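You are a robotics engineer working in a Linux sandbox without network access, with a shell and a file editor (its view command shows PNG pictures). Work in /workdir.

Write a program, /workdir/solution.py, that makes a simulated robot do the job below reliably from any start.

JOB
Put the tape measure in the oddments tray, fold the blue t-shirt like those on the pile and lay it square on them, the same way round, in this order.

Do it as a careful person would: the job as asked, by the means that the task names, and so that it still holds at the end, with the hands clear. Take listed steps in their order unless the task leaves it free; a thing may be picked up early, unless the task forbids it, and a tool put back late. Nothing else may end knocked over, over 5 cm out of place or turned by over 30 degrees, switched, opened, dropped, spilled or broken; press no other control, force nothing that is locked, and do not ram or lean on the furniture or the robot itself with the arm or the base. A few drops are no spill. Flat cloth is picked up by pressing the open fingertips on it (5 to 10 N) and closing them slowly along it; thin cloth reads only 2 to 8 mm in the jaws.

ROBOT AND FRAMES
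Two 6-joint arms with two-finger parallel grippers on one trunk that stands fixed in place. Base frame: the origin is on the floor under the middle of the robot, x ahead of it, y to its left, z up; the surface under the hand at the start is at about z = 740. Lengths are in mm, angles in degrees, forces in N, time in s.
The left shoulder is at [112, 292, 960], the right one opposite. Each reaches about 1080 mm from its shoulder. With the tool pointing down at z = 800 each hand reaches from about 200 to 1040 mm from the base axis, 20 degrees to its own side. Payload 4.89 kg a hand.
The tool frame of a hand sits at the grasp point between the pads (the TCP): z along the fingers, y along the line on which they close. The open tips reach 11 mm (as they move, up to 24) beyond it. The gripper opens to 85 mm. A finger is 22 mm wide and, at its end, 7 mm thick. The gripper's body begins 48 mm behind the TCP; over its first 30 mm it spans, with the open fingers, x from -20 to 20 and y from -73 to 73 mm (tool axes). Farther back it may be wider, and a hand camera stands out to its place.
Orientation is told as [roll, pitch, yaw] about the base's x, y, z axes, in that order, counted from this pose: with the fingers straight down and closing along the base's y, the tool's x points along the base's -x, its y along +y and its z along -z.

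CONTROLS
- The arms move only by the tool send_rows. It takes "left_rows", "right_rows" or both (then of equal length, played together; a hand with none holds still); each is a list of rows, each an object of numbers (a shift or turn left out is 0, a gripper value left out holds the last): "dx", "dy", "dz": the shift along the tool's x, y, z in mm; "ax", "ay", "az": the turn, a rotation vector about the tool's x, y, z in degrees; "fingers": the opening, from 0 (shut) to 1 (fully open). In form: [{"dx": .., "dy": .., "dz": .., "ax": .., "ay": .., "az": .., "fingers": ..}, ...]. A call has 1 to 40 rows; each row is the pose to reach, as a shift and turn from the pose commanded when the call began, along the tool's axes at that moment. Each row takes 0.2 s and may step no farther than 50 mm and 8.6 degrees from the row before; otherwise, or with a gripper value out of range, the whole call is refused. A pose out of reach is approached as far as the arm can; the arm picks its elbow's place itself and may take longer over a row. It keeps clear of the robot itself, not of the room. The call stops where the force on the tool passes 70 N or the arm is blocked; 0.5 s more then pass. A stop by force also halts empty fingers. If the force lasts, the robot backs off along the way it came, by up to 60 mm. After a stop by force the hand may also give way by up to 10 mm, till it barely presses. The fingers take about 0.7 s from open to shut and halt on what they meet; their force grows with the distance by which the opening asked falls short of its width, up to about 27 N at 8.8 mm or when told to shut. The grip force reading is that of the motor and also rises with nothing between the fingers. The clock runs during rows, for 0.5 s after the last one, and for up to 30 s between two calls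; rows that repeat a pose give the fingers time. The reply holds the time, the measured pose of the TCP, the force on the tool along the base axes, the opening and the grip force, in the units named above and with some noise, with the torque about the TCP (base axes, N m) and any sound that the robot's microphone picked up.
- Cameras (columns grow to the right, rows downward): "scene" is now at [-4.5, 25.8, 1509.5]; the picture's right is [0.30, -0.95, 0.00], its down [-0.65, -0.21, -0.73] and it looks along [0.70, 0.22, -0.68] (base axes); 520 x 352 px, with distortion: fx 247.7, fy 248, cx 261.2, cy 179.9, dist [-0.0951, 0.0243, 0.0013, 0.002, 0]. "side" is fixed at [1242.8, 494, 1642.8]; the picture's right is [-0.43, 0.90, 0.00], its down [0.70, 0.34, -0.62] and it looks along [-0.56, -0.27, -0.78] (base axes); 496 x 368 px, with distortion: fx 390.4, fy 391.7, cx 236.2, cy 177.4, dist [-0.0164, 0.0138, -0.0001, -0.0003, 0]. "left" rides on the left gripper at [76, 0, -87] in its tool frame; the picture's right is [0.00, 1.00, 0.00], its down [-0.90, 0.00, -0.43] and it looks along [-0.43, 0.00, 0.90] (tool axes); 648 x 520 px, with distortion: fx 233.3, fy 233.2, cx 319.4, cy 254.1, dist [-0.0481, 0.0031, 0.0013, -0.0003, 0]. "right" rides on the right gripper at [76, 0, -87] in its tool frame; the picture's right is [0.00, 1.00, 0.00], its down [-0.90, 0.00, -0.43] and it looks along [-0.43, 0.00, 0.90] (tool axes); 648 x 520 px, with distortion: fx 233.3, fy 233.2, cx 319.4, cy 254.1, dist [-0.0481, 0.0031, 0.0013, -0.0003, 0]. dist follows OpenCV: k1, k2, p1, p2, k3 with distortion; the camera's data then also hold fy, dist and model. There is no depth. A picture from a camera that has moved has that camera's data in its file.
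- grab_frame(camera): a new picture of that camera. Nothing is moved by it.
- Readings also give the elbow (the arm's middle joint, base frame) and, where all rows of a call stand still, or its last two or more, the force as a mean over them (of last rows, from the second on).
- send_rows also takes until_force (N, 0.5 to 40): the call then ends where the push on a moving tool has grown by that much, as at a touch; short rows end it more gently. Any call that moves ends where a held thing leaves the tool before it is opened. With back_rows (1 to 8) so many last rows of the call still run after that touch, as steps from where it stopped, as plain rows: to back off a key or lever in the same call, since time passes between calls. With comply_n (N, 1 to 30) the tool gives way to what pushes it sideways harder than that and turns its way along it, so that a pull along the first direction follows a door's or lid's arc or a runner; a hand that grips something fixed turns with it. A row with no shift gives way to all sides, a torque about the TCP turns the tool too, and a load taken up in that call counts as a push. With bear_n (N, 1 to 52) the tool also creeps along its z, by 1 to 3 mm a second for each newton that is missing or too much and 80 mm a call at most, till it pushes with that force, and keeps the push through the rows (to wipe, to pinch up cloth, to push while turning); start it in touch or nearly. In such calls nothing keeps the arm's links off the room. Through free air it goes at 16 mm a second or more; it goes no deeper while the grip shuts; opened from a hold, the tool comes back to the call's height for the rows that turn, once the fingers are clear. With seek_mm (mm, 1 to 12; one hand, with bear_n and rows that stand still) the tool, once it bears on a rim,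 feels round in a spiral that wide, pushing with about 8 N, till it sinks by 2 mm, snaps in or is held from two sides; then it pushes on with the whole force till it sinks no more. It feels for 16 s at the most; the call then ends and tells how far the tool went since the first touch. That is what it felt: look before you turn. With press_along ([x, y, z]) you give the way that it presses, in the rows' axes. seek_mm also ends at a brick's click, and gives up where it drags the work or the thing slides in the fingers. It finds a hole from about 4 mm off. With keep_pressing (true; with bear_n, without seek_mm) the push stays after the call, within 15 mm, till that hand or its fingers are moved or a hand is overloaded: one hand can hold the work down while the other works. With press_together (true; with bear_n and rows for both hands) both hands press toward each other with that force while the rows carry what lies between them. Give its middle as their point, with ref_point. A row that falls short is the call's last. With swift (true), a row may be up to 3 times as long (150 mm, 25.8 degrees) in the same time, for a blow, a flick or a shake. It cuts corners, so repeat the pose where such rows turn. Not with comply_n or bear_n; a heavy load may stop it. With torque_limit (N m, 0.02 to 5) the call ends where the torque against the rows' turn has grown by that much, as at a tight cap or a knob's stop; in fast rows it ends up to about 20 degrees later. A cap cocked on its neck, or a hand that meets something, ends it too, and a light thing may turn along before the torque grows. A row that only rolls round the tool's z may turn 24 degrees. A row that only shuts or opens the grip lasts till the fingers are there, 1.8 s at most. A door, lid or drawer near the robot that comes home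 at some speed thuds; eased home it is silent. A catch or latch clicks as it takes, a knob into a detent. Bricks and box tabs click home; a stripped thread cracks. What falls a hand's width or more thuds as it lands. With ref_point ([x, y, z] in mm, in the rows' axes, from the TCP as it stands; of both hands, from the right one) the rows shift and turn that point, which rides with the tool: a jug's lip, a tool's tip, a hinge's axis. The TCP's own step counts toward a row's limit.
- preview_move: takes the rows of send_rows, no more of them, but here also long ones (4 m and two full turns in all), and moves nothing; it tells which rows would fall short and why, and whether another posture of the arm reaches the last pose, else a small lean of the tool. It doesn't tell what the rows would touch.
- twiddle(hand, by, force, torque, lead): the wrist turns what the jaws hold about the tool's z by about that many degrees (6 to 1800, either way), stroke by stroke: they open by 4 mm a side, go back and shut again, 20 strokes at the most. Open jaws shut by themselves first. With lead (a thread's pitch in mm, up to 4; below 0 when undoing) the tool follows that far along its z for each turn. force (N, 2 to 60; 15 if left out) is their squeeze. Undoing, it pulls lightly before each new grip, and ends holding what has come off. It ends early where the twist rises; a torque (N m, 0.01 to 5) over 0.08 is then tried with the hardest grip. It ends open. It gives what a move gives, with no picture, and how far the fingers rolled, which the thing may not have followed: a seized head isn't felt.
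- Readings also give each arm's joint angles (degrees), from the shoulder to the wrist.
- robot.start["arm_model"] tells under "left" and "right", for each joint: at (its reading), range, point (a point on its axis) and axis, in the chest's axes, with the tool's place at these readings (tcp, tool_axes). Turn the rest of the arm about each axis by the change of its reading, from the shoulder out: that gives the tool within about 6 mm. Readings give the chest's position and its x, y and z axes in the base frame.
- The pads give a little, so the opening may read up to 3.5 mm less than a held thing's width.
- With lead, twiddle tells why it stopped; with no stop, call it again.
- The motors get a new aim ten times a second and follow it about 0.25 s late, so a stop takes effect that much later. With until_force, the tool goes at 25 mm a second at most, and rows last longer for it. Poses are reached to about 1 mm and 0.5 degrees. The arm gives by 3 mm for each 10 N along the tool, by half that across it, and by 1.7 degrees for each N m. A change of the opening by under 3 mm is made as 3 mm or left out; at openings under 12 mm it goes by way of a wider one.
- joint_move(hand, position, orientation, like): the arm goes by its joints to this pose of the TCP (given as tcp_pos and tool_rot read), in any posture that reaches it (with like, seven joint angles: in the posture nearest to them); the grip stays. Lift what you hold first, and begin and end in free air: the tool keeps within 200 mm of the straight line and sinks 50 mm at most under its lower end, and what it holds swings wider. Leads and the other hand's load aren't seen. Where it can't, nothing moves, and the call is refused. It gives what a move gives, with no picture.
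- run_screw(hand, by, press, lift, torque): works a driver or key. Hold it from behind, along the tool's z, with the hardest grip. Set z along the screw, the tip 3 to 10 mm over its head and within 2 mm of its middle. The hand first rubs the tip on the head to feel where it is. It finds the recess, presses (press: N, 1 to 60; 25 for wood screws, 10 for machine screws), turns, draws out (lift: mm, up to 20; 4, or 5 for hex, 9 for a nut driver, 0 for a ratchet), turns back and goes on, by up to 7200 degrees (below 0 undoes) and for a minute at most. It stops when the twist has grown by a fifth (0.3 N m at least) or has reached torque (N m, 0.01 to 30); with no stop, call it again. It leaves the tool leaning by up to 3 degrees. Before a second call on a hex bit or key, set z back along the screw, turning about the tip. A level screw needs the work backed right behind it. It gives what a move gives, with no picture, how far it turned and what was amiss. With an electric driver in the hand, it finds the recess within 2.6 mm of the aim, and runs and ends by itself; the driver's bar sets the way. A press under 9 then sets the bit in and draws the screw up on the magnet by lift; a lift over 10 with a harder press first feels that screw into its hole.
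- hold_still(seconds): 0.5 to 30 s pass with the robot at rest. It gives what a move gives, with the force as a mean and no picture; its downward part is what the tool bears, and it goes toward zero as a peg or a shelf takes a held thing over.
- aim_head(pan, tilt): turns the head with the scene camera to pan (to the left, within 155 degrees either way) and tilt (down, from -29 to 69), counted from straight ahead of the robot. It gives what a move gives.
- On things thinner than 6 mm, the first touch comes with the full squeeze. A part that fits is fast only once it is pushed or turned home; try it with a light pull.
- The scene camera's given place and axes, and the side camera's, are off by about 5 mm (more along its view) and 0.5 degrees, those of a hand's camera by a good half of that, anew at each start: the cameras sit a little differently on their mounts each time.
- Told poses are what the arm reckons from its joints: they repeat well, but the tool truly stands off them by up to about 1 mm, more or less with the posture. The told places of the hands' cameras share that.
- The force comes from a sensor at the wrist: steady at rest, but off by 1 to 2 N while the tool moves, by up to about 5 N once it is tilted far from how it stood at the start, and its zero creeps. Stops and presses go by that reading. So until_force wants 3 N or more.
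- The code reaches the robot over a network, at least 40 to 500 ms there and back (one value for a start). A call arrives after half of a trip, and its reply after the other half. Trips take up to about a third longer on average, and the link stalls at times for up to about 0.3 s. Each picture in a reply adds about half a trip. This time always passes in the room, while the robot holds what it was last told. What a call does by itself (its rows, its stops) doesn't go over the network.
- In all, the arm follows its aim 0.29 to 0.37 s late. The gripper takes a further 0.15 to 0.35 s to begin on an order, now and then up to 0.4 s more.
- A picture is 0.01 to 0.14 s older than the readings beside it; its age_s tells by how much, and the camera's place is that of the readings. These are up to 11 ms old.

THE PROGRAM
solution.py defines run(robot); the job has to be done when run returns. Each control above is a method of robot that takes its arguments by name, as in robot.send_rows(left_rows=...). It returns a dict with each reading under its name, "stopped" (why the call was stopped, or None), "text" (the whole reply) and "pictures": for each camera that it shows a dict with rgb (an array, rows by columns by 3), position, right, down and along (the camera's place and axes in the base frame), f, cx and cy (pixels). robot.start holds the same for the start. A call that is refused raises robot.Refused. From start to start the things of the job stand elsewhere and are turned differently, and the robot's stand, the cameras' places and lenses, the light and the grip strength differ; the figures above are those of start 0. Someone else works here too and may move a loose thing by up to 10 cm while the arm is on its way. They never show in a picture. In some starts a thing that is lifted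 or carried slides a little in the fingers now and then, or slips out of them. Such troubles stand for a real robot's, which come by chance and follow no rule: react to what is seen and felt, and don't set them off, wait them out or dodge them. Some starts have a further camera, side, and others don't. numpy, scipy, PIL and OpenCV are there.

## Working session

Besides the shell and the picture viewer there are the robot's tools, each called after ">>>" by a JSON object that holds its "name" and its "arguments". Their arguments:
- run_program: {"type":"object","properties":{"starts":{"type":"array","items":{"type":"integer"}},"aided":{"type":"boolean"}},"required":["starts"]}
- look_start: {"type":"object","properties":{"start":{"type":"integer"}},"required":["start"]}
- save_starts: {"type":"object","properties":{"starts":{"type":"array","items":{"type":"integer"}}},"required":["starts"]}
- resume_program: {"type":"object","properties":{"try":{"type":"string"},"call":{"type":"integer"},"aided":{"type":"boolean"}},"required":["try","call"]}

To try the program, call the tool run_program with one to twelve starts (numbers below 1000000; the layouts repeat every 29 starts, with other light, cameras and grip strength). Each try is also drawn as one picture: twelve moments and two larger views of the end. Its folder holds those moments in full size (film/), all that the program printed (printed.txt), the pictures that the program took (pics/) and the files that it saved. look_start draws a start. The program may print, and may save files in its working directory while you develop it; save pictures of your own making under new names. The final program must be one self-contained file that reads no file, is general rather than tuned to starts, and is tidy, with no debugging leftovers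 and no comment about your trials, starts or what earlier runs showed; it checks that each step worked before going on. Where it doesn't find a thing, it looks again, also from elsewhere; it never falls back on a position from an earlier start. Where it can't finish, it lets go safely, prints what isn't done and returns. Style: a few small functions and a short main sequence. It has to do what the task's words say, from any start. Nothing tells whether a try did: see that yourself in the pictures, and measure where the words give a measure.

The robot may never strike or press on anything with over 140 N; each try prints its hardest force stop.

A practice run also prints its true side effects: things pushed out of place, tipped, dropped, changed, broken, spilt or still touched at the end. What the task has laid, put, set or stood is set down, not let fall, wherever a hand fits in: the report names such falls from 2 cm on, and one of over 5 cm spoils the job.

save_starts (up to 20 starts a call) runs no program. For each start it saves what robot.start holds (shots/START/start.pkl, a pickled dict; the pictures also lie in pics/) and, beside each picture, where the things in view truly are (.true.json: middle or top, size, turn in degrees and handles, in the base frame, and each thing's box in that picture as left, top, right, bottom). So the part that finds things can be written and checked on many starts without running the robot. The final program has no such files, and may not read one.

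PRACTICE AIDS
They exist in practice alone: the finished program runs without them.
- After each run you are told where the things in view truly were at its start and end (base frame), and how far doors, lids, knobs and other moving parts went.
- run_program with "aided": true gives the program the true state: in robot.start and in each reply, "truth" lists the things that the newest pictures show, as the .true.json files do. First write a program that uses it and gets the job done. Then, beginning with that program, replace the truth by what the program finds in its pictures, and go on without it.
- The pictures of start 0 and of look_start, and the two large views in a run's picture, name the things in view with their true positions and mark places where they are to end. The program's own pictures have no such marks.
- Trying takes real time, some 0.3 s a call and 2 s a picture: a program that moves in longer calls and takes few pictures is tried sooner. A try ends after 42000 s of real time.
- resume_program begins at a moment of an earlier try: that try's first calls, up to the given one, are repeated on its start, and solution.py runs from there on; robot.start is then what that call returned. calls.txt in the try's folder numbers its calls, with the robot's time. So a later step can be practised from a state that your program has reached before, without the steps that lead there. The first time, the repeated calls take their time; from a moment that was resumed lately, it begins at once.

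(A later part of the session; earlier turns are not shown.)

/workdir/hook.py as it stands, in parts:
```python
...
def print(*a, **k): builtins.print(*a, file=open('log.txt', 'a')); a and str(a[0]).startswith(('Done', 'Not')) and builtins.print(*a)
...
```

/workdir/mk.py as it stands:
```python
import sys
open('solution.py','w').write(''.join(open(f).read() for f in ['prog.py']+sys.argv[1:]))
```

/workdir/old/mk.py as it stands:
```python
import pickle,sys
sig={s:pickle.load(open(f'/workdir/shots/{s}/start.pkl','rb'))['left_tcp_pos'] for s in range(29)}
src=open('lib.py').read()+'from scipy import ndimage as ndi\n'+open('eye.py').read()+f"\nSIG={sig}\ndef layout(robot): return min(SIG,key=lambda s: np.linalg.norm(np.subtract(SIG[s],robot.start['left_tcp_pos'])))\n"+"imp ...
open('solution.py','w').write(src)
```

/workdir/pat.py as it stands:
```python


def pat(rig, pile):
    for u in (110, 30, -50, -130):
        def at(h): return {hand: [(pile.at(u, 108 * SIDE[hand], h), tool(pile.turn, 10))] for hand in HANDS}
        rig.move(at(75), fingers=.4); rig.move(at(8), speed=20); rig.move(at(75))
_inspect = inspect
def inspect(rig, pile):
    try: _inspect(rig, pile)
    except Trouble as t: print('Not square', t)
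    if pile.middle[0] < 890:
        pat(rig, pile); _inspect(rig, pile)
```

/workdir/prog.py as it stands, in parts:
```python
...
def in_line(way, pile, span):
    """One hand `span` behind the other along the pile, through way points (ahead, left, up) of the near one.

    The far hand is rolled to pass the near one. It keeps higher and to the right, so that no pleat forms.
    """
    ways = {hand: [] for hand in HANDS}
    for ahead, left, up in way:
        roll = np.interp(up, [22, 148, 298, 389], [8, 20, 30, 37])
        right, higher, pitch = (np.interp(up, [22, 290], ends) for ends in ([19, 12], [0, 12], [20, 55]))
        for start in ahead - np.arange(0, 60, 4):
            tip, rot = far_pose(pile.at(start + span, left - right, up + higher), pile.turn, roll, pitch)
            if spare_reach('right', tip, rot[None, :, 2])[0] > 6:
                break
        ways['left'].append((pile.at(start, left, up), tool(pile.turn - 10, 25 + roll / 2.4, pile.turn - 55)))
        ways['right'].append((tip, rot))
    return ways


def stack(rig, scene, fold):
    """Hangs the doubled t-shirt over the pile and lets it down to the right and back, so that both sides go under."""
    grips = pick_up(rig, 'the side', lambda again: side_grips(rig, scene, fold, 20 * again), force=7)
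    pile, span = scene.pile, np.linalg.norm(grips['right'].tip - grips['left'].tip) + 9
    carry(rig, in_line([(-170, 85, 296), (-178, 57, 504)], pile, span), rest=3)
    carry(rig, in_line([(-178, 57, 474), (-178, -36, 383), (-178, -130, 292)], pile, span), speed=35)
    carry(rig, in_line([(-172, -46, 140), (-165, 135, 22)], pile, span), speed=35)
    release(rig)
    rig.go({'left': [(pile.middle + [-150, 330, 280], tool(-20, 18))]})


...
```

View /workdir/v/t.png

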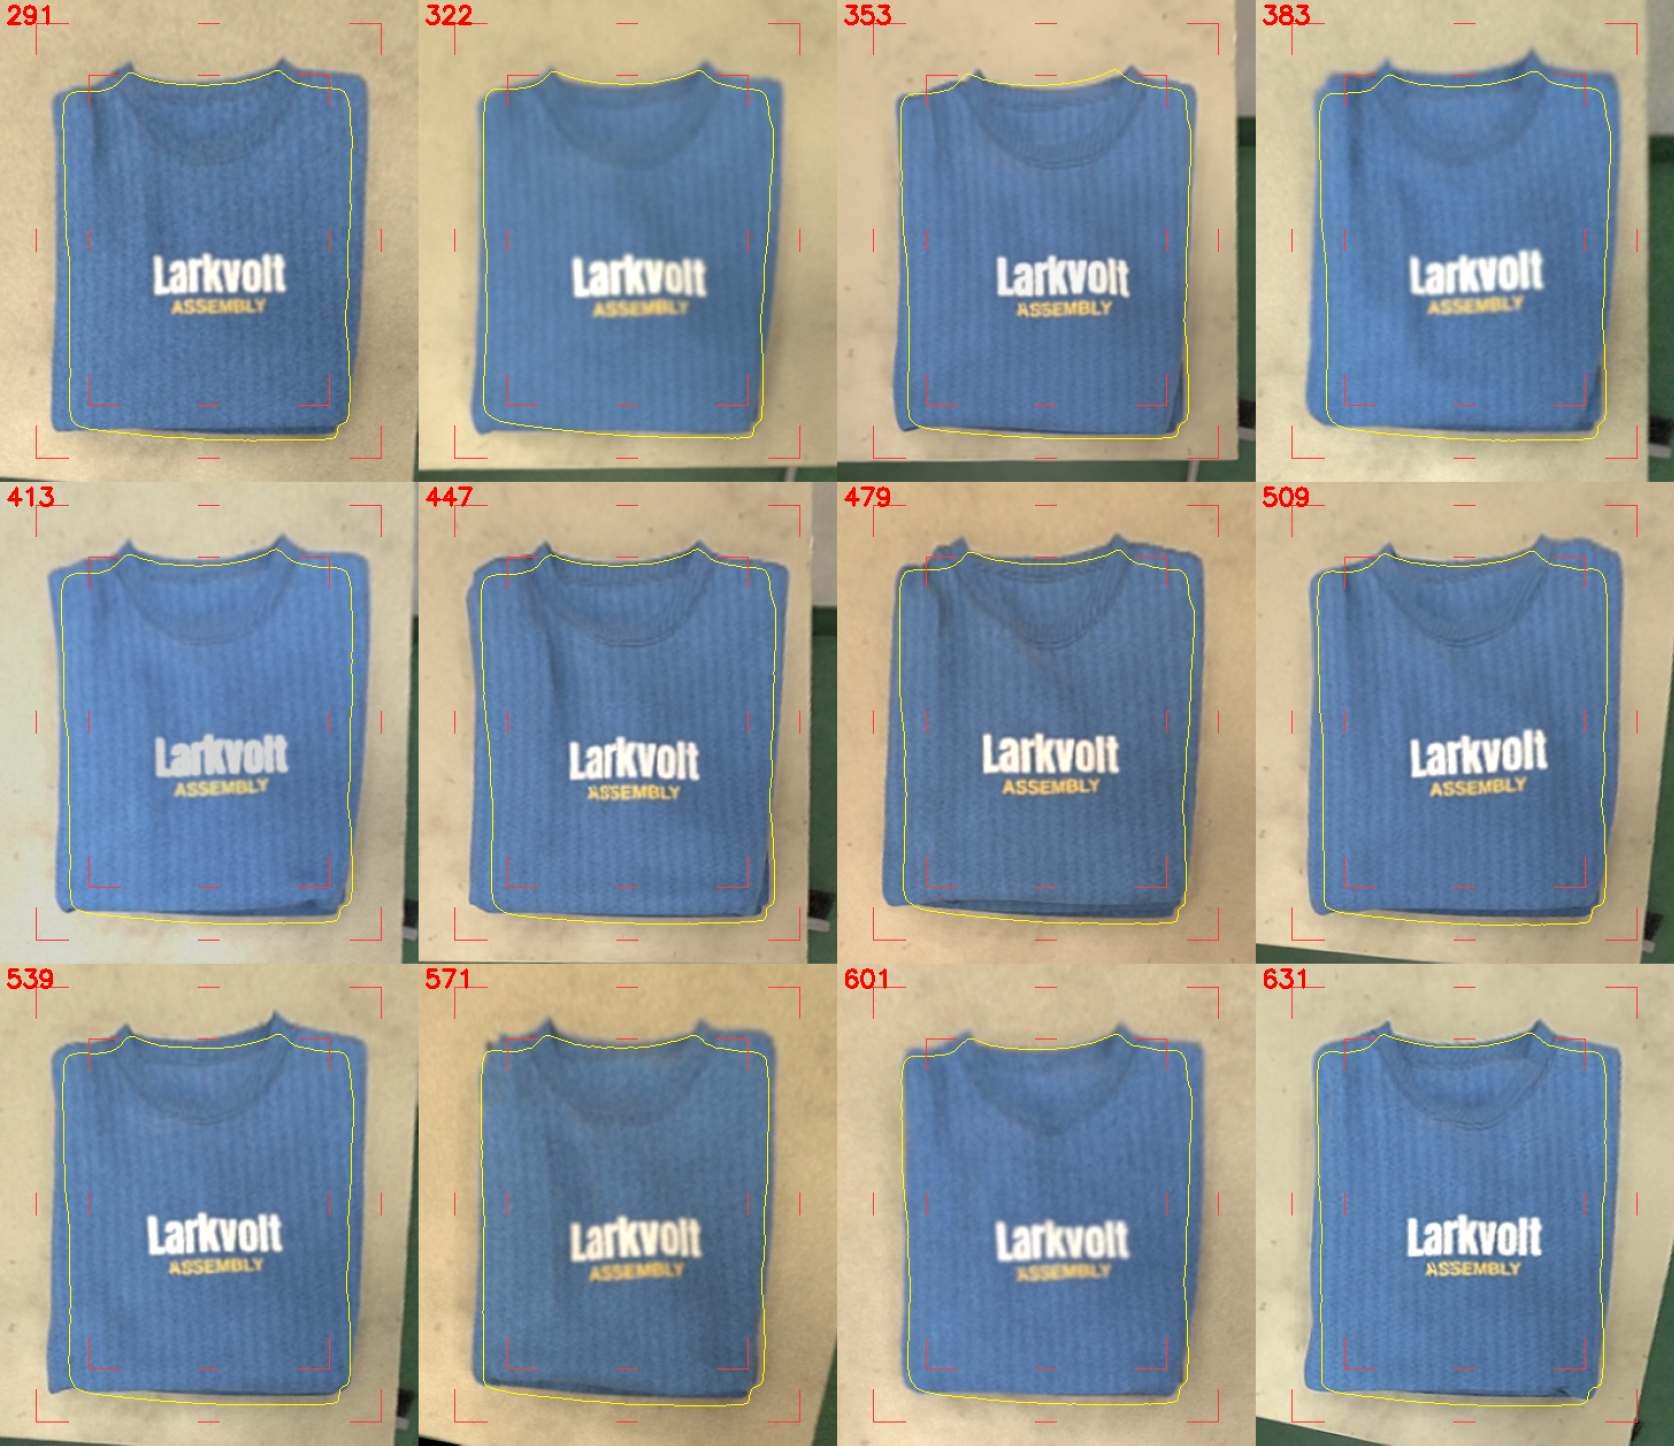

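```bash
cd /workdir && for d in runs/013_* runs/018_*; do echo -n "${d#runs/} "; grep -E "^(jaws_(spread|double|stack)_pinch[0-9]|spread1 |double1 |stack1 )" $d/log.txt | sed -E 's/^([a-z_0-9]+) .*gap ([0-9.@]+) \|.*gap ([0-9.@]+)$/\1 \2 \3/; s/jaws_//; s/_pinch/P/' | tr '\n' '|'; echo; done; echo; grep -E "spread|hem" runs/013_start98/log.txt | cut -c1-250; for s in 479 509; do echo == $s; cut -c1-150 runs/019_start$s/calls.txt | head -32; done
```

```text
013_start101 spreadP1 3.1@31.6 3.6@31.7|spread1 3.1@31.9 3.6@31.7|doubleP1 3.9@12.6 3.6@31.3|doubleP2 3.6@32.6 3.6@31.8|double1 3.1@31.4 3.6@31.5|stackP1 5.2@20.5 8.1@18.7|stack1 4.7@19.3 7.3@17.0|
013_start103 spreadP1 5.2@5.2 4.0@25.4|spreadP2 5.2@5.3 4.0@24.9|spread1 5.2@4.8 4.0@24.9|doubleP1 6.3@4.2 4.4@7.3|doubleP2 3.6@25.8 4.4@5.9|double1 3.6@25.9 4.0@5.9|stackP1 6.7@16.5 7.1@23.3|stack1 6.3@14.5 6.3@21.7|
013_start106 spreadP1 4.8@6.1 4.1@22.2|spreadP2 4.4@5.7 4.1@21.8|spread1 4.8@6.2 4.1@21.7|doubleP1 4.8@4.6 4.4@6.1|doubleP2 4.8@4.5 4.4@5.9|double1 4.8@4.1 4.4@5.3|stackP1 4.4@30.9 8.1@16.3|stack1 4.4@30.8 7.8@15.1|
013_start107 spreadP1 3.6@37.2 2.8@36.7|spread1 3.2@36.8 2.8@36.6|doubleP1 3.6@37.1 3.6@37.0|double1 3.2@36.2 3.2@36.9|stackP1 2.0@36.8 7.6@19.4|stack1 2.0@36.6 7.2@17.0|
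013_start109 spreadP1 4.0@15.2 2.9@33.4|spread1 4.0@15.0 2.9@32.7|doubleP1 4.8@8.2 4.8@5.0|doubleP2 4.8@7.9 3.1@39.5|double1 4.3@6.5 3.1@40.2|stackP1 2.4@39.8 6.8@24.7|stack1 2.4@39.7 6.5@23.7|
013_start114 spreadP1 3.6@22.0 5.6@4.5|spreadP2 3.6@22.2 5.6@4.3|spread1 3.6@21.6 5.2@3.8|doubleP1 4.0@7.2 4.4@6.6|doubleP2 3.2@26.7 3.6@26.1|double1 3.2@27.0 3.2@27.2|stackP1 3.6@26.3 7.6@13.4|stackP2 3.6@26.7 7.6@13.4|stack1 3.6@26.8 7.2@12.3|
013_start87 spreadP1 5.1@8.9 2.7@36.8|spreadP2 5.1@9.3 2.7@36.9|spread1 5.1@8.7 2.7@36.4|doubleP1 5.7@5.1 5.1@5.1|doubleP2 3.9@36.7 4.8@3.2|double1 3.9@36.6 3.3@37.0|stackP1 4.5@5.5 7.2@17.9|stackP2 2.7@36.2 7.2@17.6|stack1 2.7@36.2 7.2@16.5|
013_start92 spreadP1 3.9@27.2 3.6@26.4|spread1 3.6@26.3 3.6@26.9|doubleP1 3.6@26.9 8.8@26.9|double1 3.6@26.8 6.8@23.0|stackP1 4.7@3.9 7.3@21.3|stackP2 4.4@3.7 7.3@21.6|stack1 4.4@3.0 6.8@19.8|
013_start95 spreadP1 3.5@30.1 5.9@3.2|spreadP2 3.5@30.7 4.1@30.7|spread1 3.5@30.1 4.1@31.0|doubleP1 6.5@7.1 4.1@9.4|doubleP2 6.5@6.3 3.2@31.1|double1 5.7@3.4 3.2@30.7|stackP1 4.1@30.4 8.9@31.4|stack1 4.1@31.1 7.3@28.2|
013_start96 spreadP1 3.7@39.5 3.7@40.1|spread1 3.7@39.3 3.7@39.7|doubleP1 4.4@7.5 3.7@39.5|doubleP2 4.4@6.6 3.7@40.1|double1 4.4@6.4 3.2@39.5|stackP1 6.4@13.0 4.8@24.6|stackP2 6.4@12.3 4.8@24.7|stackP3 32.0@0.0 32.4@0.1|stackP4 7.1@21.4 8.7@38.5|stack1 6.9@19.9 8.5@38.0|
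013_start97 spreadP1 5.2@5.4 4.9@6.2|spreadP2 4.9@4.7 4.0@20.6|spread1 4.9@5.0 4.0@21.1|doubleP1 3.6@20.7 4.9@5.6|doubleP2 3.6@20.8 4.9@4.9|double1 3.6@20.6 4.3@5.0|stackP1 6.5@8.8 6.5@17.6|stackP2 5.9@8.1 6.5@18.0|stack1 5.2@20.9 5.9@16.8|
013_start98 spreadP1 5.9@4.3 4.1@26.6|spreadP2 5.9@4.0 4.1@26.8|spread1 0.0@21.4 4.1@26.8|
018_start116 spreadP1 4.4@31.5 3.9@25.5|spread1 4.4@31.9 3.9@25.2|doubleP1 3.9@8.7 4.7@7.8|doubleP2 3.1@32.1 4.7@8.1|double1 3.1@31.4 4.4@7.4|stackP1 3.9@31.7 6.8@27.4|stack1 3.6@31.2 6.8@26.6|
018_start118 spreadP1 6.0@3.4 4.0@21.6|spreadP2 4.0@21.6 4.0@21.4|spread1 4.0@21.8 4.0@22.1|doubleP1 4.5@12.5 3.5@21.5|doubleP2 4.0@22.2 3.5@22.2|double1 3.5@22.0 3.5@21.6|stackP1 4.0@21.9 7.2@11.9|stackP2 4.0@21.9 6.8@11.7|stack1 4.0@21.6 6.8@10.5|
018_start120 spreadP1 4.3@7.5 2.8@7.4|spreadP2 3.6@27.0 2.4@26.6|spread1 3.6@27.0 2.4@26.8|doubleP1 6.0@2.5 6.9@4.7|doubleP2 4.3@5.9 3.6@27.1|double1 4.3@5.6 3.2@26.7|stackP1 3.2@5.1 8.8@22.4|stackP2 2.4@26.7 8.8@22.9|stack1 2.4@27.2 8.4@20.8|
018_start124 spreadP1 5.2@8.0 3.2@8.0|spreadP2 4.9@8.2 2.3@34.4|spread1 4.9@7.0 2.0@34.9|doubleP1 4.3@9.3 5.2@5.7|doubleP2 3.5@34.7 4.9@3.8|double1 3.2@34.8 3.2@34.6|stackP1 5.2@3.9 8.1@23.6|stackP2 3.2@32.0 8.1@23.4|stack1 3.2@32.3 7.5@21.1|
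018_start125 spreadP1 4.0@14.0 3.7@43.7|spreadP2 3.1@43.7 3.7@43.8|spread1 3.1@44.1 3.7@44.0|doubleP1 4.3@10.5 3.1@43.8|doubleP2 3.1@44.0 3.1@43.8|double1 3.1@43.8 3.1@43.9|stackP1 6.8@12.8 6.5@27.2|stackP2 6.8@12.4 6.5@27.1|stack1 6.5@10.5 5.9@25.9|
018_start126 spreadP1 2.9@40.3 4.8@9.1|spreadP2 2.9@40.9 3.6@40.0|spread1 2.9@40.5 3.6@41.0|doubleP1 4.3@8.4 4.0@8.6|doubleP2 4.3@7.9 3.1@40.7|double1 4.0@6.8 3.1@41.0|stackP1 4.8@40.7 7.6@38.4|stack1 4.3@41.0 7.2@36.6|
018_start127 spreadP1 4.1@20.9 4.3@21.6|spread1 3.6@20.8 4.3@20.8|doubleP1 4.1@21.2 4.1@6.9|doubleP2 4.1@20.3 3.6@20.4|double1 3.6@20.8 3.6@21.1|stackP1 5.3@3.7 7.7@10.6|stackP2 3.1@21.3 7.2@16.4|stack1 3.1@20.4 6.7@15.7|
018_start129 spreadP1 4.4@9.3 3.6@33.5|spreadP2 3.6@33.9 3.6@34.2|spread1 3.6@33.7 3.6@34.1|doubleP1 4.8@6.1 5.3@6.5|doubleP2 4.8@6.3 5.3@6.3|double1 4.4@4.7 4.8@5.7|stackP1 4.8@9.3 9.5@33.7|stackP2 4.4@7.4 9.5@33.9|stack1 4.1@6.2 8.8@32.5|
018_start130 spreadP1 3.6@34.8 3.1@35.2|spread1 3.6@34.6 3.1@34.9|doubleP1 4.3@8.9 4.8@7.4|doubleP2 3.6@34.4 4.8@7.1|double1 3.6@35.3 4.3@5.6|stackP1 5.5@8.3 6.8@18.1|stackP2 5.2@6.4 6.8@18.4|stack1 4.8@5.6 6.5@16.8|
018_start134 spreadP1 4.0@24.6 4.0@23.6|spread1 4.0@23.6 4.0@23.9|doubleP1 3.5@23.9 4.4@8.0|doubleP2 3.5@24.1 3.5@23.4|double1 3.5@24.0 3.5@23.8|stackP1 5.9@7.9 6.8@16.3|stackP2 4.0@23.7 6.8@16.3|stack1 4.0@23.5 6.8@15.9|
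018_start135 spreadP1 3.6@32.4 3.2@33.2|spread1 3.6@32.2 3.2@33.0|doubleP1 3.6@34.7 4.3@10.3|doubleP2 3.6@34.9 3.6@34.4|double1 3.2@34.8 3.6@35.1|stackP1 5.2@7.0 7.1@20.4|stackP2 5.2@7.0 7.1@19.8|stack1 5.2@6.7 6.9@19.4|
018_start143 spreadP1 3.9@26.5 3.9@27.0|spread1 3.5@26.4 3.9@26.5|doubleP1 3.9@26.3 3.5@26.9|double1 3.5@26.9 3.1@27.4|stackP1 6.2@4.1 7.0@15.0|stackP2 3.9@26.4 7.0@15.5|stack1 3.5@27.0 6.6@15.0|

hem_grips1 t=39.3  l [857, 553, 840] lean 0 F[0, 0, 2] gap 35.6@0.0 | r [738, 165, 840] lean 0 F[0, 0, 0] gap 35.6@0.1
#hem_grips  corners={'left': Box(middle=array([865.9, 583. , 740. ]), turn=np.float64(-43.81675074641565)), 'right': Box(middle=array([726.9, 136.1, 740. ]), turn=np.float64(6.2707770575198865))} seen={'left': Box(middle=array([859.4, 590.5, 740. ]),
spread_pinch1 t=42.4  l [851, 561, 745] lean 0 F[0, 0, 1] gap 35.6@0.0 | r [743, 174, 744] lean 0 F[0, 0, 0] gap 35.6@0.0
jaws_spread_pinch1 t=49.0  l [851, 561, 743] lean 0 F[0, 0, 6] gap 5.9@4.3 | r [743, 174, 743] lean 0 F[2, 0, 6] gap 4.1@26.6
jaws_spread_pinch2 t=55.5  l [851, 561, 744] lean 0 F[0, 0, 3] gap 5.9@4.0 | r [743, 174, 743] lean 0 F[2, 0, 6] gap 4.1@26.8
spread_pinch2 t=57.2  l [850, 562, 797] lean 0 F[0, -1, 0] gap 5.9@3.8 | r [743, 174, 797] lean 0 F[0, 1, -1] gap 4.1@27.2
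spread1 FALSE t=62.0 stopped in row 20 (left hand): the held thing left the tool; the comma l [690, 463, 1470] lean 45 F[2, 0, 0] gap 0.0@21.4 | r [689, 13, 1469] lean 48 F[0, -1, -2] gap 4.1@26.8
#spread  top=565
== 479
1 2.3 s send_rows
2 2.6 s grab_frame
3 3.0 s grab_frame
4 5.9 s send_rows
5 9.8 s send_rows
6 10.1 s grab_frame
7 12.3 s send_rows
8 14.7 s send_rows
9 16.6 s send_rows
10 18.6 s send_rows
11 20.6 s send_rows
12 24.7 s send_rows
13 25.0 s grab_frame
14 25.4 s grab_frame
15 28.4 s send_rows
16 32.1 s send_rows
17 32.4 s grab_frame
18 34.6 s send_rows
19 37.0 s send_rows
20 39.4 s send_rows
21 44.0 s send_rows
22 44.3 s grab_frame
23 46.8 s send_rows
24 49.6 s send_rows
25 51.1 s send_rows
26 53.2 s send_rows
27 56.4 s send_rows
28 56.6 s grab_frame
29 57.1 s grab_frame
30 61.0 s send_rows
31 61.3 s grab_frame
32 61.8 s grab_frame
== 509
1 2.0 s send_rows
2 2.2 s grab_frame
3 2.6 s grab_frame
4 5.4 s send_rows
5 9.7 s send_rows
6 10.0 s grab_frame
7 12.0 s send_rows
8 14.2 s send_rows
9 16.0 s send_rows
10 17.9 s send_rows
11 19.8 s send_rows
12 24.2 s send_rows
13 24.5 s grab_frame
14 24.9 s grab_frame
15 27.7 s send_rows
16 32.1 s send_rows
17 32.4 s grab_frame
18 34.5 s send_rows
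19 36.6 s send_rows
20 38.9 s send_rows
21 43.8 s send_rows
22 44.1 s grab_frame
23 46.4 s send_rows
24 49.0 s send_rows
25 50.5 s send_rows
26 52.3 s send_rows
27 55.2 s send_rows
28 55.5 s grab_frame
29 55.8 s grab_frame
30 59.4 s send_rows
31 59.6 s grab_frame
32 60.1 s grab_frame
```

```bash
cd /workdir && grep -H "held thing left" runs/0{06,07,08,09,10,11,12,13,18}_*/log.txt 2>/dev/null | grep -v elbow | cut -c6-215; echo; for d in runs/012_* runs/013_* runs/018_*; do n=$(grep -c '#take_tape' $d/log.txt); [ "$n" -gt 1 ] && { echo -n "${d#runs/}: "; grep '#take_tape' $d/log.txt | tr '\n' ' '; echo; }; done; for s in 291 322 353 383 413 447 479 509 539 571 601 631; do echo -n "$s: "; cat runs/019_start$s/printed.txt; done
```

```text
006_start0/log.txt:line t=71.5 stopped in row 11 (right hand): the held thing left the tool; the commanded pose is now the measured one l [518.1, 258.3, 1065.4] [-0.4, -9.9, -36.4] F[-0.1, -0.6, -0.5] gap 1.7 g
006_start1/log.txt:line t=71.6 stopped in row 8 (left hand): the held thing left the tool; the commanded pose is now the measured one l [548.2, 230.8, 982.7] [0.2, -9.8, -22.5] F[0.2, -0.4, -0.3] gap 0.0 g26.4 
006_start11/log.txt:line t=69.1 stopped in row 9 (right hand): the held thing left the tool; the commanded pose is now the measured one l [550.9, 237.3, 982.5] [0.1, -10.0, -22.6] F[-0.6, -0.3, -0.3] gap 4.3 g8
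006_start18/log.txt:line t=80.4 stopped in row 10 (left hand): the held thing left the tool; the commanded pose is now the measured one l [519.6, 282.3, 1048.5] [-0.4, -9.9, -33.4] F[-0.5, 0.9, -0.1] gap 0.0 g0
006_start5/log.txt:line t=81.3 stopped in row 13 (right hand): the held thing left the tool; the commanded pose is now the measured one l [541.8, 344.1, 1084.6] [0.2, -9.7, -42.2] F[-0.6, 0.3, -0.9] gap 1.6 g41
006_start7/log.txt:line t=75.1 stopped in row 10 (left hand): the held thing left the tool; the commanded pose is now the measured one l [533.0, 284.7, 1014.7] [-0.3, -10.6, -27.8] F[-0.1, -0.6, 0.3] gap 0.0 g1
006_start8/log.txt:lift t=48.0 stopped in row 10 (right hand): the held thing left the tool; the commanded pose is now the measured one l [818.0, 485.7, 1071.0] [2.5, -52.8, -5.4] F[-0.2, -0.8, -0.4] gap 4.8 g4
008_start14/log.txt:line t=122.8 stopped in row 6 (left hand): the held thing left the tool; the comman l [649, 136, 893] lean 22 F[-1, 1, 0] gap 0.0@8.7 | r [904, 156, 893] lean 31 F[0, 0, -1] gap 2.6@20.9
008_start2/log.txt:fhang t=90.7 stopped in row 7 (right hand): the held thing left the tool; the comma l [902, 530, 945] lean 30 F[2, 1, 0] gap 3.2@30.2 | r [902, 102, 946] lean 31 F[0, 1, 0] gap 0.0@24.7
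009_start2/log.txt:up t=107.9 stopped in row 3 (right hand): the held thing left the tool; the comma l [626, 1, 788] lean 18 F[1, 0, 0] gap 2.4@30.4 | r [945, 17, 825] lean 18 F[0, 0, 0] gap 0.0@6.0
012_start74/log.txt:bring_to_tray2 FALSE t=19.8 stopped in row 7 (left hand): the held thing left the tool; the comman l [843, -4, 837] lean 21 F[1, -2, -2] gap 0.0@21.5 | r [641, -330, 1100] lean 10 F[1, 0, 0]
013_start98/log.txt:spread1 FALSE t=62.0 stopped in row 20 (left hand): the held thing left the tool; the comma l [690, 463, 1470] lean 45 F[2, 0, 0] gap 0.0@21.4 | r [689, 13, 1469] lean 48 F[0, -1, -2] gap 4.
013_start98/log.txt:Not done: fold the t-shirt and lay it square on the pile (stopped in row 20 (left hand): the held thing left the tool; the commanded pose is now the measured one).
018_start120/log.txt:pat8 FALSE t=192.1 stopped in row 5 (right hand): the held thing left the tool; the comma l [740, 218, 1060] lean 18 F[0, 1, 1] gap 32.3@0.1 | r [761, -25, 860] lean 10 F[0, 0, 0] gap 32.3@
018_start127/log.txt:bring_to_tray2 FALSE t=18.9 stopped in row 6 (left hand): the held thing left the tool; the comman l [813, 28, 826] lean 11 F[0, 0, 0] gap 0.0@12.2 | r [640, -329, 1100] lean 10 F[0, 0, -1]
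018_start127/log.txt:pat7 FALSE t=179.2 stopped in row 5 (right hand): the held thing left the tool; the comma l [718, 180, 1059] lean 18 F[0, 0, -1] gap 31.9@0.1 | r [824, -247, 860] lean 10 F[0, 0, -1] gap 31
018_start129/log.txt:bring_to_tray2 FALSE t=19.2 stopped in row 8 (left hand): the held thing left the tool; the comman l [819, 79, 826] lean 8 F[0, 0, 0] gap 4.4@1.9 | r [640, -329, 1099] lean 10 F[0, 0, 0] ga
018_start130/log.txt:pat4 FALSE t=181.7 stopped in row 5 (right hand): the held thing left the tool; the comma l [720, 284, 1059] lean 18 F[0, 0, 0] gap 32.9@0.1 | r [909, 41, 859] lean 14 F[0, 2, 0] gap 32.4@0
018_start143/log.txt:pat4 FALSE t=207.0 stopped in row 5 (right hand): the held thing left the tool; the comma l [794, 162, 1058] lean 18 F[-1, 0, 0] gap 32.8@0.2 | r [945, -77, 861] lean 11 F[0, 0, 0] gap 32.4

012_start67: #take_tape  tape=[ 901.4 -163.4  779. ] #take_tape  tape=[835.  -96.2 779. ] #take_tape  tape=[ 827.5 -147.2  779. ] 
012_start74: #take_tape  tape=[ 852.5 -196.4  779. ] #take_tape  tape=[ 853.8 -124.1  779. ] #take_tape  tape=[ 923.4 -116.8  779. ] 
012_start85: #take_tape  tape=[ 916.  -170.4  779. ] #take_tape  tape=[ 827.6 -140.7  779. ] 
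013_start107: #take_tape  tape=[ 881.8 -159.6  779. ] #take_tape  tape=[ 802.7 -210.8  779. ] 
013_start114: #take_tape  tape=[ 914.2 -169.5  779. ] #take_tape  tape=[ 823.1 -135.7  779. ] 
013_start96: #take_tape  tape=[ 897.8 -165.1  779. ] #take_tape  tape=[828.  -98.3 779. ] 
018_start125: #take_tape  tape=[ 903.3 -165.9  779. ] #take_tape  tape=[833.8 -99.9 779. ] 
018_start127: #take_tape  tape=[ 827.  -142.8  779. ] #take_tape  tape=[ 830.3 -117.8  779. ] 
018_start129: #take_tape  tape=[ 819.3 -146.8  779. ] #take_tape  tape=[820.9 -64.  779. ] 
018_start143: #take_tape  tape=[ 908.6 -170.9  779. ] #take_tape  tape=[ 823.1 -139.8  779. ] #take_tape  tape=[ 873.1 -184.1  779. ] 
291: Done: the tape measure is in the tray and the t-shirt lies folded on the pile.
322: Done: the tape measure is in the tray and the t-shirt lies folded on the pile.
353: Done: the tape measure is in the tray and the t-shirt lies folded on the pile.
383: Done: the tape measure is in the tray and the t-shirt lies folded on the pile.
413: Done: the tape measure is in the tray and the t-shirt lies folded on the pile.
447: Done: the tape measure is in the tray and the t-shirt lies folded on the pile.
479: Done: the tape measure is in the tray and the t-shirt lies folded on the pile.
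509: Done: the tape measure is in the tray and the t-shirt lies folded on the pile.
539: Done: the tape measure is in the tray and the t-shirt lies folded on the pile.
571: Done: the tape measure is in the tray and the t-shirt lies folded on the pile.
601: Done: the tape measure is in the tray and the t-shirt lies folded on the pile.
631: Done: the tape measure is in the tray and the t-shirt lies folded on the pile.
```

View /workdir/runs/019_start479/film.png

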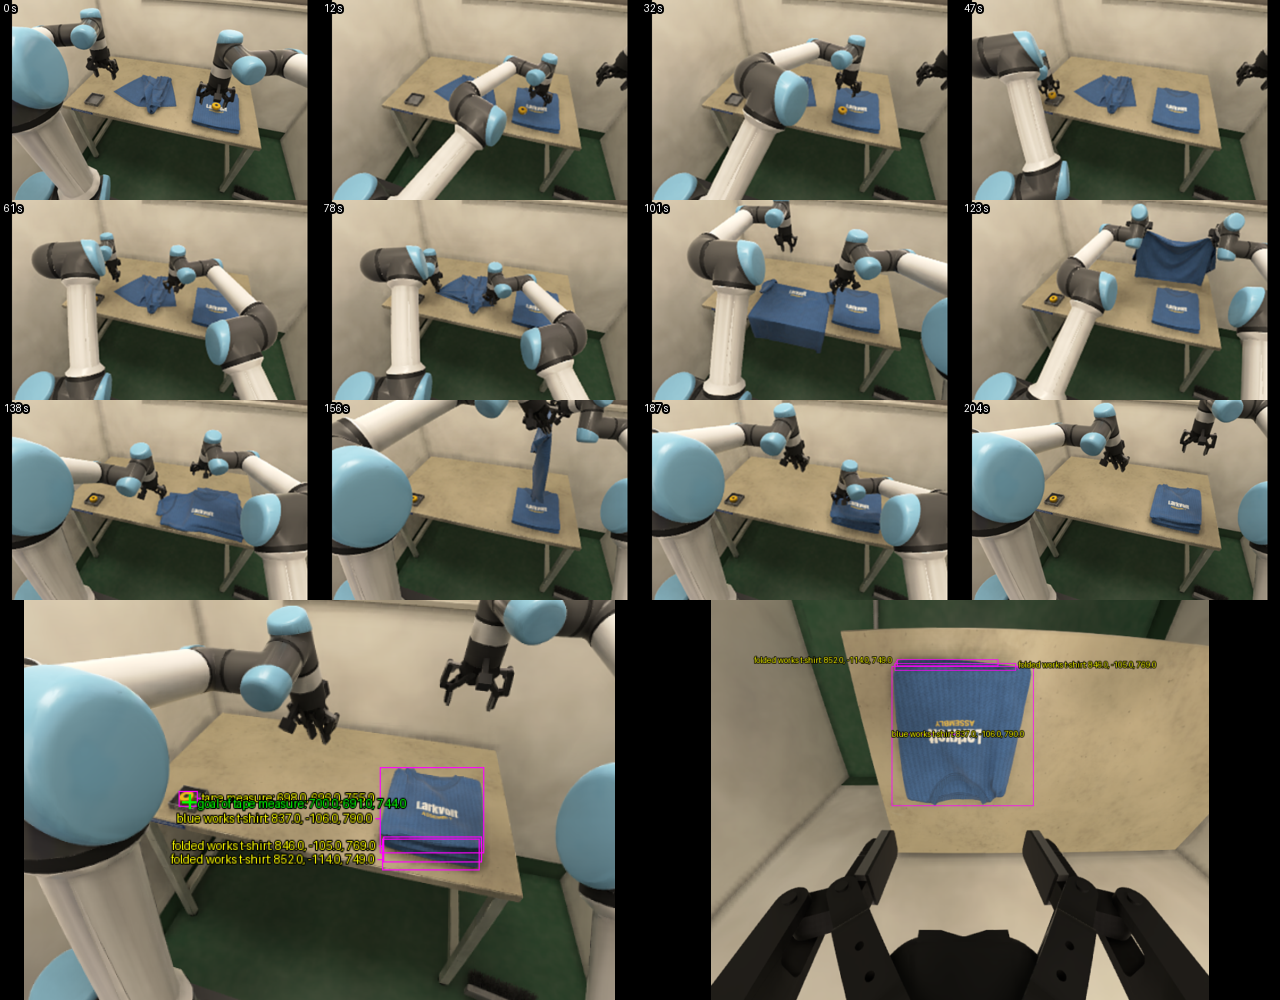

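```bash
cd /workdir && cp prog.py old/prog019.py && python3 - <<'EOF'
s=open('prog.py').read()
def rep(a,b):
    global s
    assert s.count(a)==1,a
    s=s.replace(a,b)
rep("""        right, higher, pitch = (np.interp(up, [22, 290], ends) for ends in ([19, 12], [0, 12], [20, 55]))
""","""        higher, pitch = (np.interp(up, [22, 290], ends) for ends in ([0, 12], [20, 55]))
""")
rep("left - right, up + higher)","left - 12, up + higher)")
rep("[(-170, 85, 296), (-178, 57, 504)]","[(-170, 85, 296), (-180, 59, 504)]")
rep("[(-178, 57, 474), (-178, -36, 383), (-178, -130, 292)]","[(-180, 59, 474), (-180, -34, 383), (-180, -128, 292)]")
rep("[(-172, -46, 140), (-165, 135, 22)]","[(-174, -47, 140), (-166, 127, 22)]")
open('prog.py','w').write(s)
EOF
python3 fake.py $(seq 0 28) 2>&1 | grep -v '^Done' | grep -v spread; sed -n '/^def side_grips/,$p' prog.py; python3 mk.py && cmp solution.py prog.py; python3 -c "print([n%29 for n in (1160,1197,1227,1257,1287,1319,1352,1382,1415,1445,1475,1506)])"
```

```text
  start 27 call 45 ['stack', 'carry', 'go'] clear (20, 'f2', 'w3') slack (12, 'right') low (857, 'cam') q7 39
  start 27 call 46 ['stack', 'carry', 'go'] clear (28, 'f2', 'w3') slack (11, 'left') low (905, 'upper') q7 46
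  start 27 call 47 ['stack', 'carry', 'go'] clear (27, 'link', 'w2') slack (14, 'left') low (816, 'cam') q7 46
  start 27 call 48 ['stack', 'release'] clear (27, 'link', 'w2') slack (14, 'right') low (816, 'cam') q7 34
  start 27 call 49 ['stack', 'release', 'go'] clear (27, 'link', 'w2') slack (16, 'right') low (826, 'cam') q7 34
  start 27 call 50 ['stack', 'go'] clear (31, 'link', 'w2') slack (141, 'left') low (905, 'upper') q7 32
def side_grips(rig, scene, fold, inset):
    """Both ends of the line that becomes the left side; the far one takes in shoulder and hem."""
    stands = {hand: (fold + [90, y, 330], tool(0, 14)) for hand, y in zip(HANDS, (280, -10))}
    due = np.r_[fold[0] + PRINT_TO_WAIST, fold[1], PILE_TOP + 3]
    (near, far), mark = look_for(rig, 'the doubled t-shirt', stands, lambda left, right: (
        find_ends(left, scene.edge, fold[1] + 144), find_print(right, due)))
    if abs(mark.middle[0] - near - PRINT_TO_WAIST) > 40 or abs(mark.turn) > 12:
        raise Trouble('the cross fold came out wrong')
    slant = 113 * np.radians(mark.turn)
    shoulder = mark.middle[0] + PRINT_TO_SHOULDER - slant
    hem = min(far, near + SHOULDER_TO_HEM - (shoulder - near))
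    waist = (near + mark.middle[0] - PRINT_TO_WAIST) / 2
    first = point(max(waist + 21, scene.edge + 16), mark.middle[1] + 145, 2)
    second = point(min(hem - 20, shoulder - 3) - inset, max(mark.middle[1] + 134 + slant, fold[1] + 129), 2)
    grips = {'left': Grip(first, tool(-10, 18), .5),
             'right': Grip(second, in_reach('right', second + 25 * UP, tool(10, 15), 10), .9, thickness=4.4)}
    rig.go({hand: [(grips[hand].tip + shift, grips[hand].rot)]
            for hand, shift in zip(HANDS, ([0, 110, 200], [-30, -90, 200]))})
    return grips


def far_pose(tip, turn, roll, pitch):
    """The right hand's pose at `tip` over the pile, as near to the roll and pitch asked as reach and headroom allow."""
    rolls, pitches = np.mgrid[0:61:3, 0:81:2].reshape(2, -1)
    rots = tipped(turn + 90, rolls) @ tipped(turn + 10, pitches) @ tool(turn + 10)
    crowded = max(turn, 0)
    cost = (.3 + crowded / 6) * (rolls - roll * (1 + crowded / 55)) ** 2 + (pitches - pitch) ** 2
    short = np.maximum(12 - spare_reach('right', tip, rots[:, :, 2]), 0)
    low = np.maximum(PILE_TOP + 35 - tip[2] - headroom(rots), 0)
    best = np.argmin(cost + 1e3 * short + 50 * low)
    return tip + max(0, low[best] - 5) * UP, rots[best]


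def in_line(way, pile, span):
    """One hand `span` behind the other along the pile, through way points (ahead, left, up) of the near one.

    The far hand is rolled to pass the near one. It keeps higher and to the right, so that no pleat forms.
    """
    ways = {hand: [] for hand in HANDS}
    for ahead, left, up in way:
        roll = np.interp(up, [22, 148, 298, 389], [8, 20, 30, 37])
        higher, pitch = (np.interp(up, [22, 290], ends) for ends in ([0, 12], [20, 55]))
        for start in ahead - np.arange(0, 60, 4):
            tip, rot = far_pose(pile.at(start + span, left - 12, up + higher), pile.turn, roll, pitch)
            if spare_reach('right', tip, rot[None, :, 2])[0] > 6:
                break
        ways['left'].append((pile.at(start, left, up), tool(pile.turn - 10, 25 + roll / 2.4, pile.turn - 55)))
        ways['right'].append((tip, rot))
    return ways


def stack(rig, scene, fold):
    """Hangs the doubled t-shirt over the pile and lets it down to the right and back, so that both sides go under."""
    grips = pick_up(rig, 'the side', lambda again: side_grips(rig, scene, fold, 20 * again), force=7)
    pile, span = scene.pile, np.linalg.norm(grips['right'].tip - grips['left'].tip) + 9
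    carry(rig, in_line([(-170, 85, 296), (-180, 59, 504)], pile, span), rest=3)
    carry(rig, in_line([(-180, 59, 474), (-180, -34, 383), (-180, -128, 292)], pile, span), speed=35)
    carry(rig, in_line([(-174, -47, 140), (-166, 127, 22)], pile, span), speed=35)
    release(rig)
    rig.go({'left': [(pile.middle + [-150, 330, 280], tool(-20, 18))]})


def pat(rig, pile):
    """Presses the folds flat along both sides."""
    for ahead in (110, 30, -50, -130):
        for left in (106, -106):
            tip, rot = far_pose(pile.at(ahead, left, 12), pile.turn, 0, 10)
            rise = np.r_[rig.tip('right')[:2], PILE_TOP + 90], rig.rot('right')
            rig.move({'right': [rise, (tip + 78 * UP, rot), (tip, rot)]}, speed=30)
    rig.go({'right': [rig.shifted('right', 100 * UP)]})


def inspect(rig, pile):
    """Checks the t-shirt's lettering and outline against the pile."""
    def find(view):
        parts = blobs(cloth(chart(view, PILE_TOP + 12)) & (XS > 560), 4e4)
        return find_print(view, pile.at(-30, 0, 25)), spots(parts[0]) if parts else None

    mark, shirt = look_for(rig, 'the folded t-shirt', {'right': (pile.middle + [-60, 0, 360], tool(0, 8))}, find)
    centred = (abs(pile.offset(mark.middle) - [-30, 0]) < 25).all() and abs(mark.turn - pile.turn) < 8
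    if not (centred and on_pile(pile, shirt, 25)):
        raise Trouble('it does not lie square on the pile')


# ---------------------------------------------------------------- the job

def give_up(rig):
    """Sets down over the table whatever is held, lets go and takes the hands clear."""
    if any(rig.gap(hand) > .7 and rig.squeeze(hand) > 3 for hand in HANDS):
        x, _, z = np.min([rig.tip(hand) for hand in HANDS], 0)
        above = np.array([max(0, 720 - x), 0, PILE_TOP + 100 - z])
        rig.move({hand: [rig.shifted(hand, np.maximum(above, 0) * UP), rig.shifted(hand, above)] for hand in HANDS})
        rig.move({hand: [rig.shifted(hand, -132 * UP)] for hand in HANDS}, speed=10, until_force=5)
    rig.jaws({hand: [1] for hand in HANDS})
    rig.move({hand: [rig.shifted(hand, max(0, TABLE + 250 - rig.tip(hand)[2]) * UP)] for hand in HANDS})


def run(robot):
    rig = Rig(robot)
    to_do = ['put the tape measure in the tray', 'fold the t-shirt and lay it square on the pile']
    try:
        scene = stow_tape(rig)
        to_do.pop(0)
        lettering = spread(rig, scene)
        fold = double(rig, scene, lettering)
        stack(rig, scene, fold)
        pat(rig, scene.pile)
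        inspect(rig, scene.pile)
        print('Done: the tape measure is in the tray and the t-shirt lies folded on the pile.')
    except (Trouble, robot.Refused) as trouble:
        print(f'Not done: {"; ".join(to_do)} ({trouble}).')
        give_up(rig)
[0, 8, 9, 10, 11, 14, 18, 19, 23, 24, 25, 27]
```

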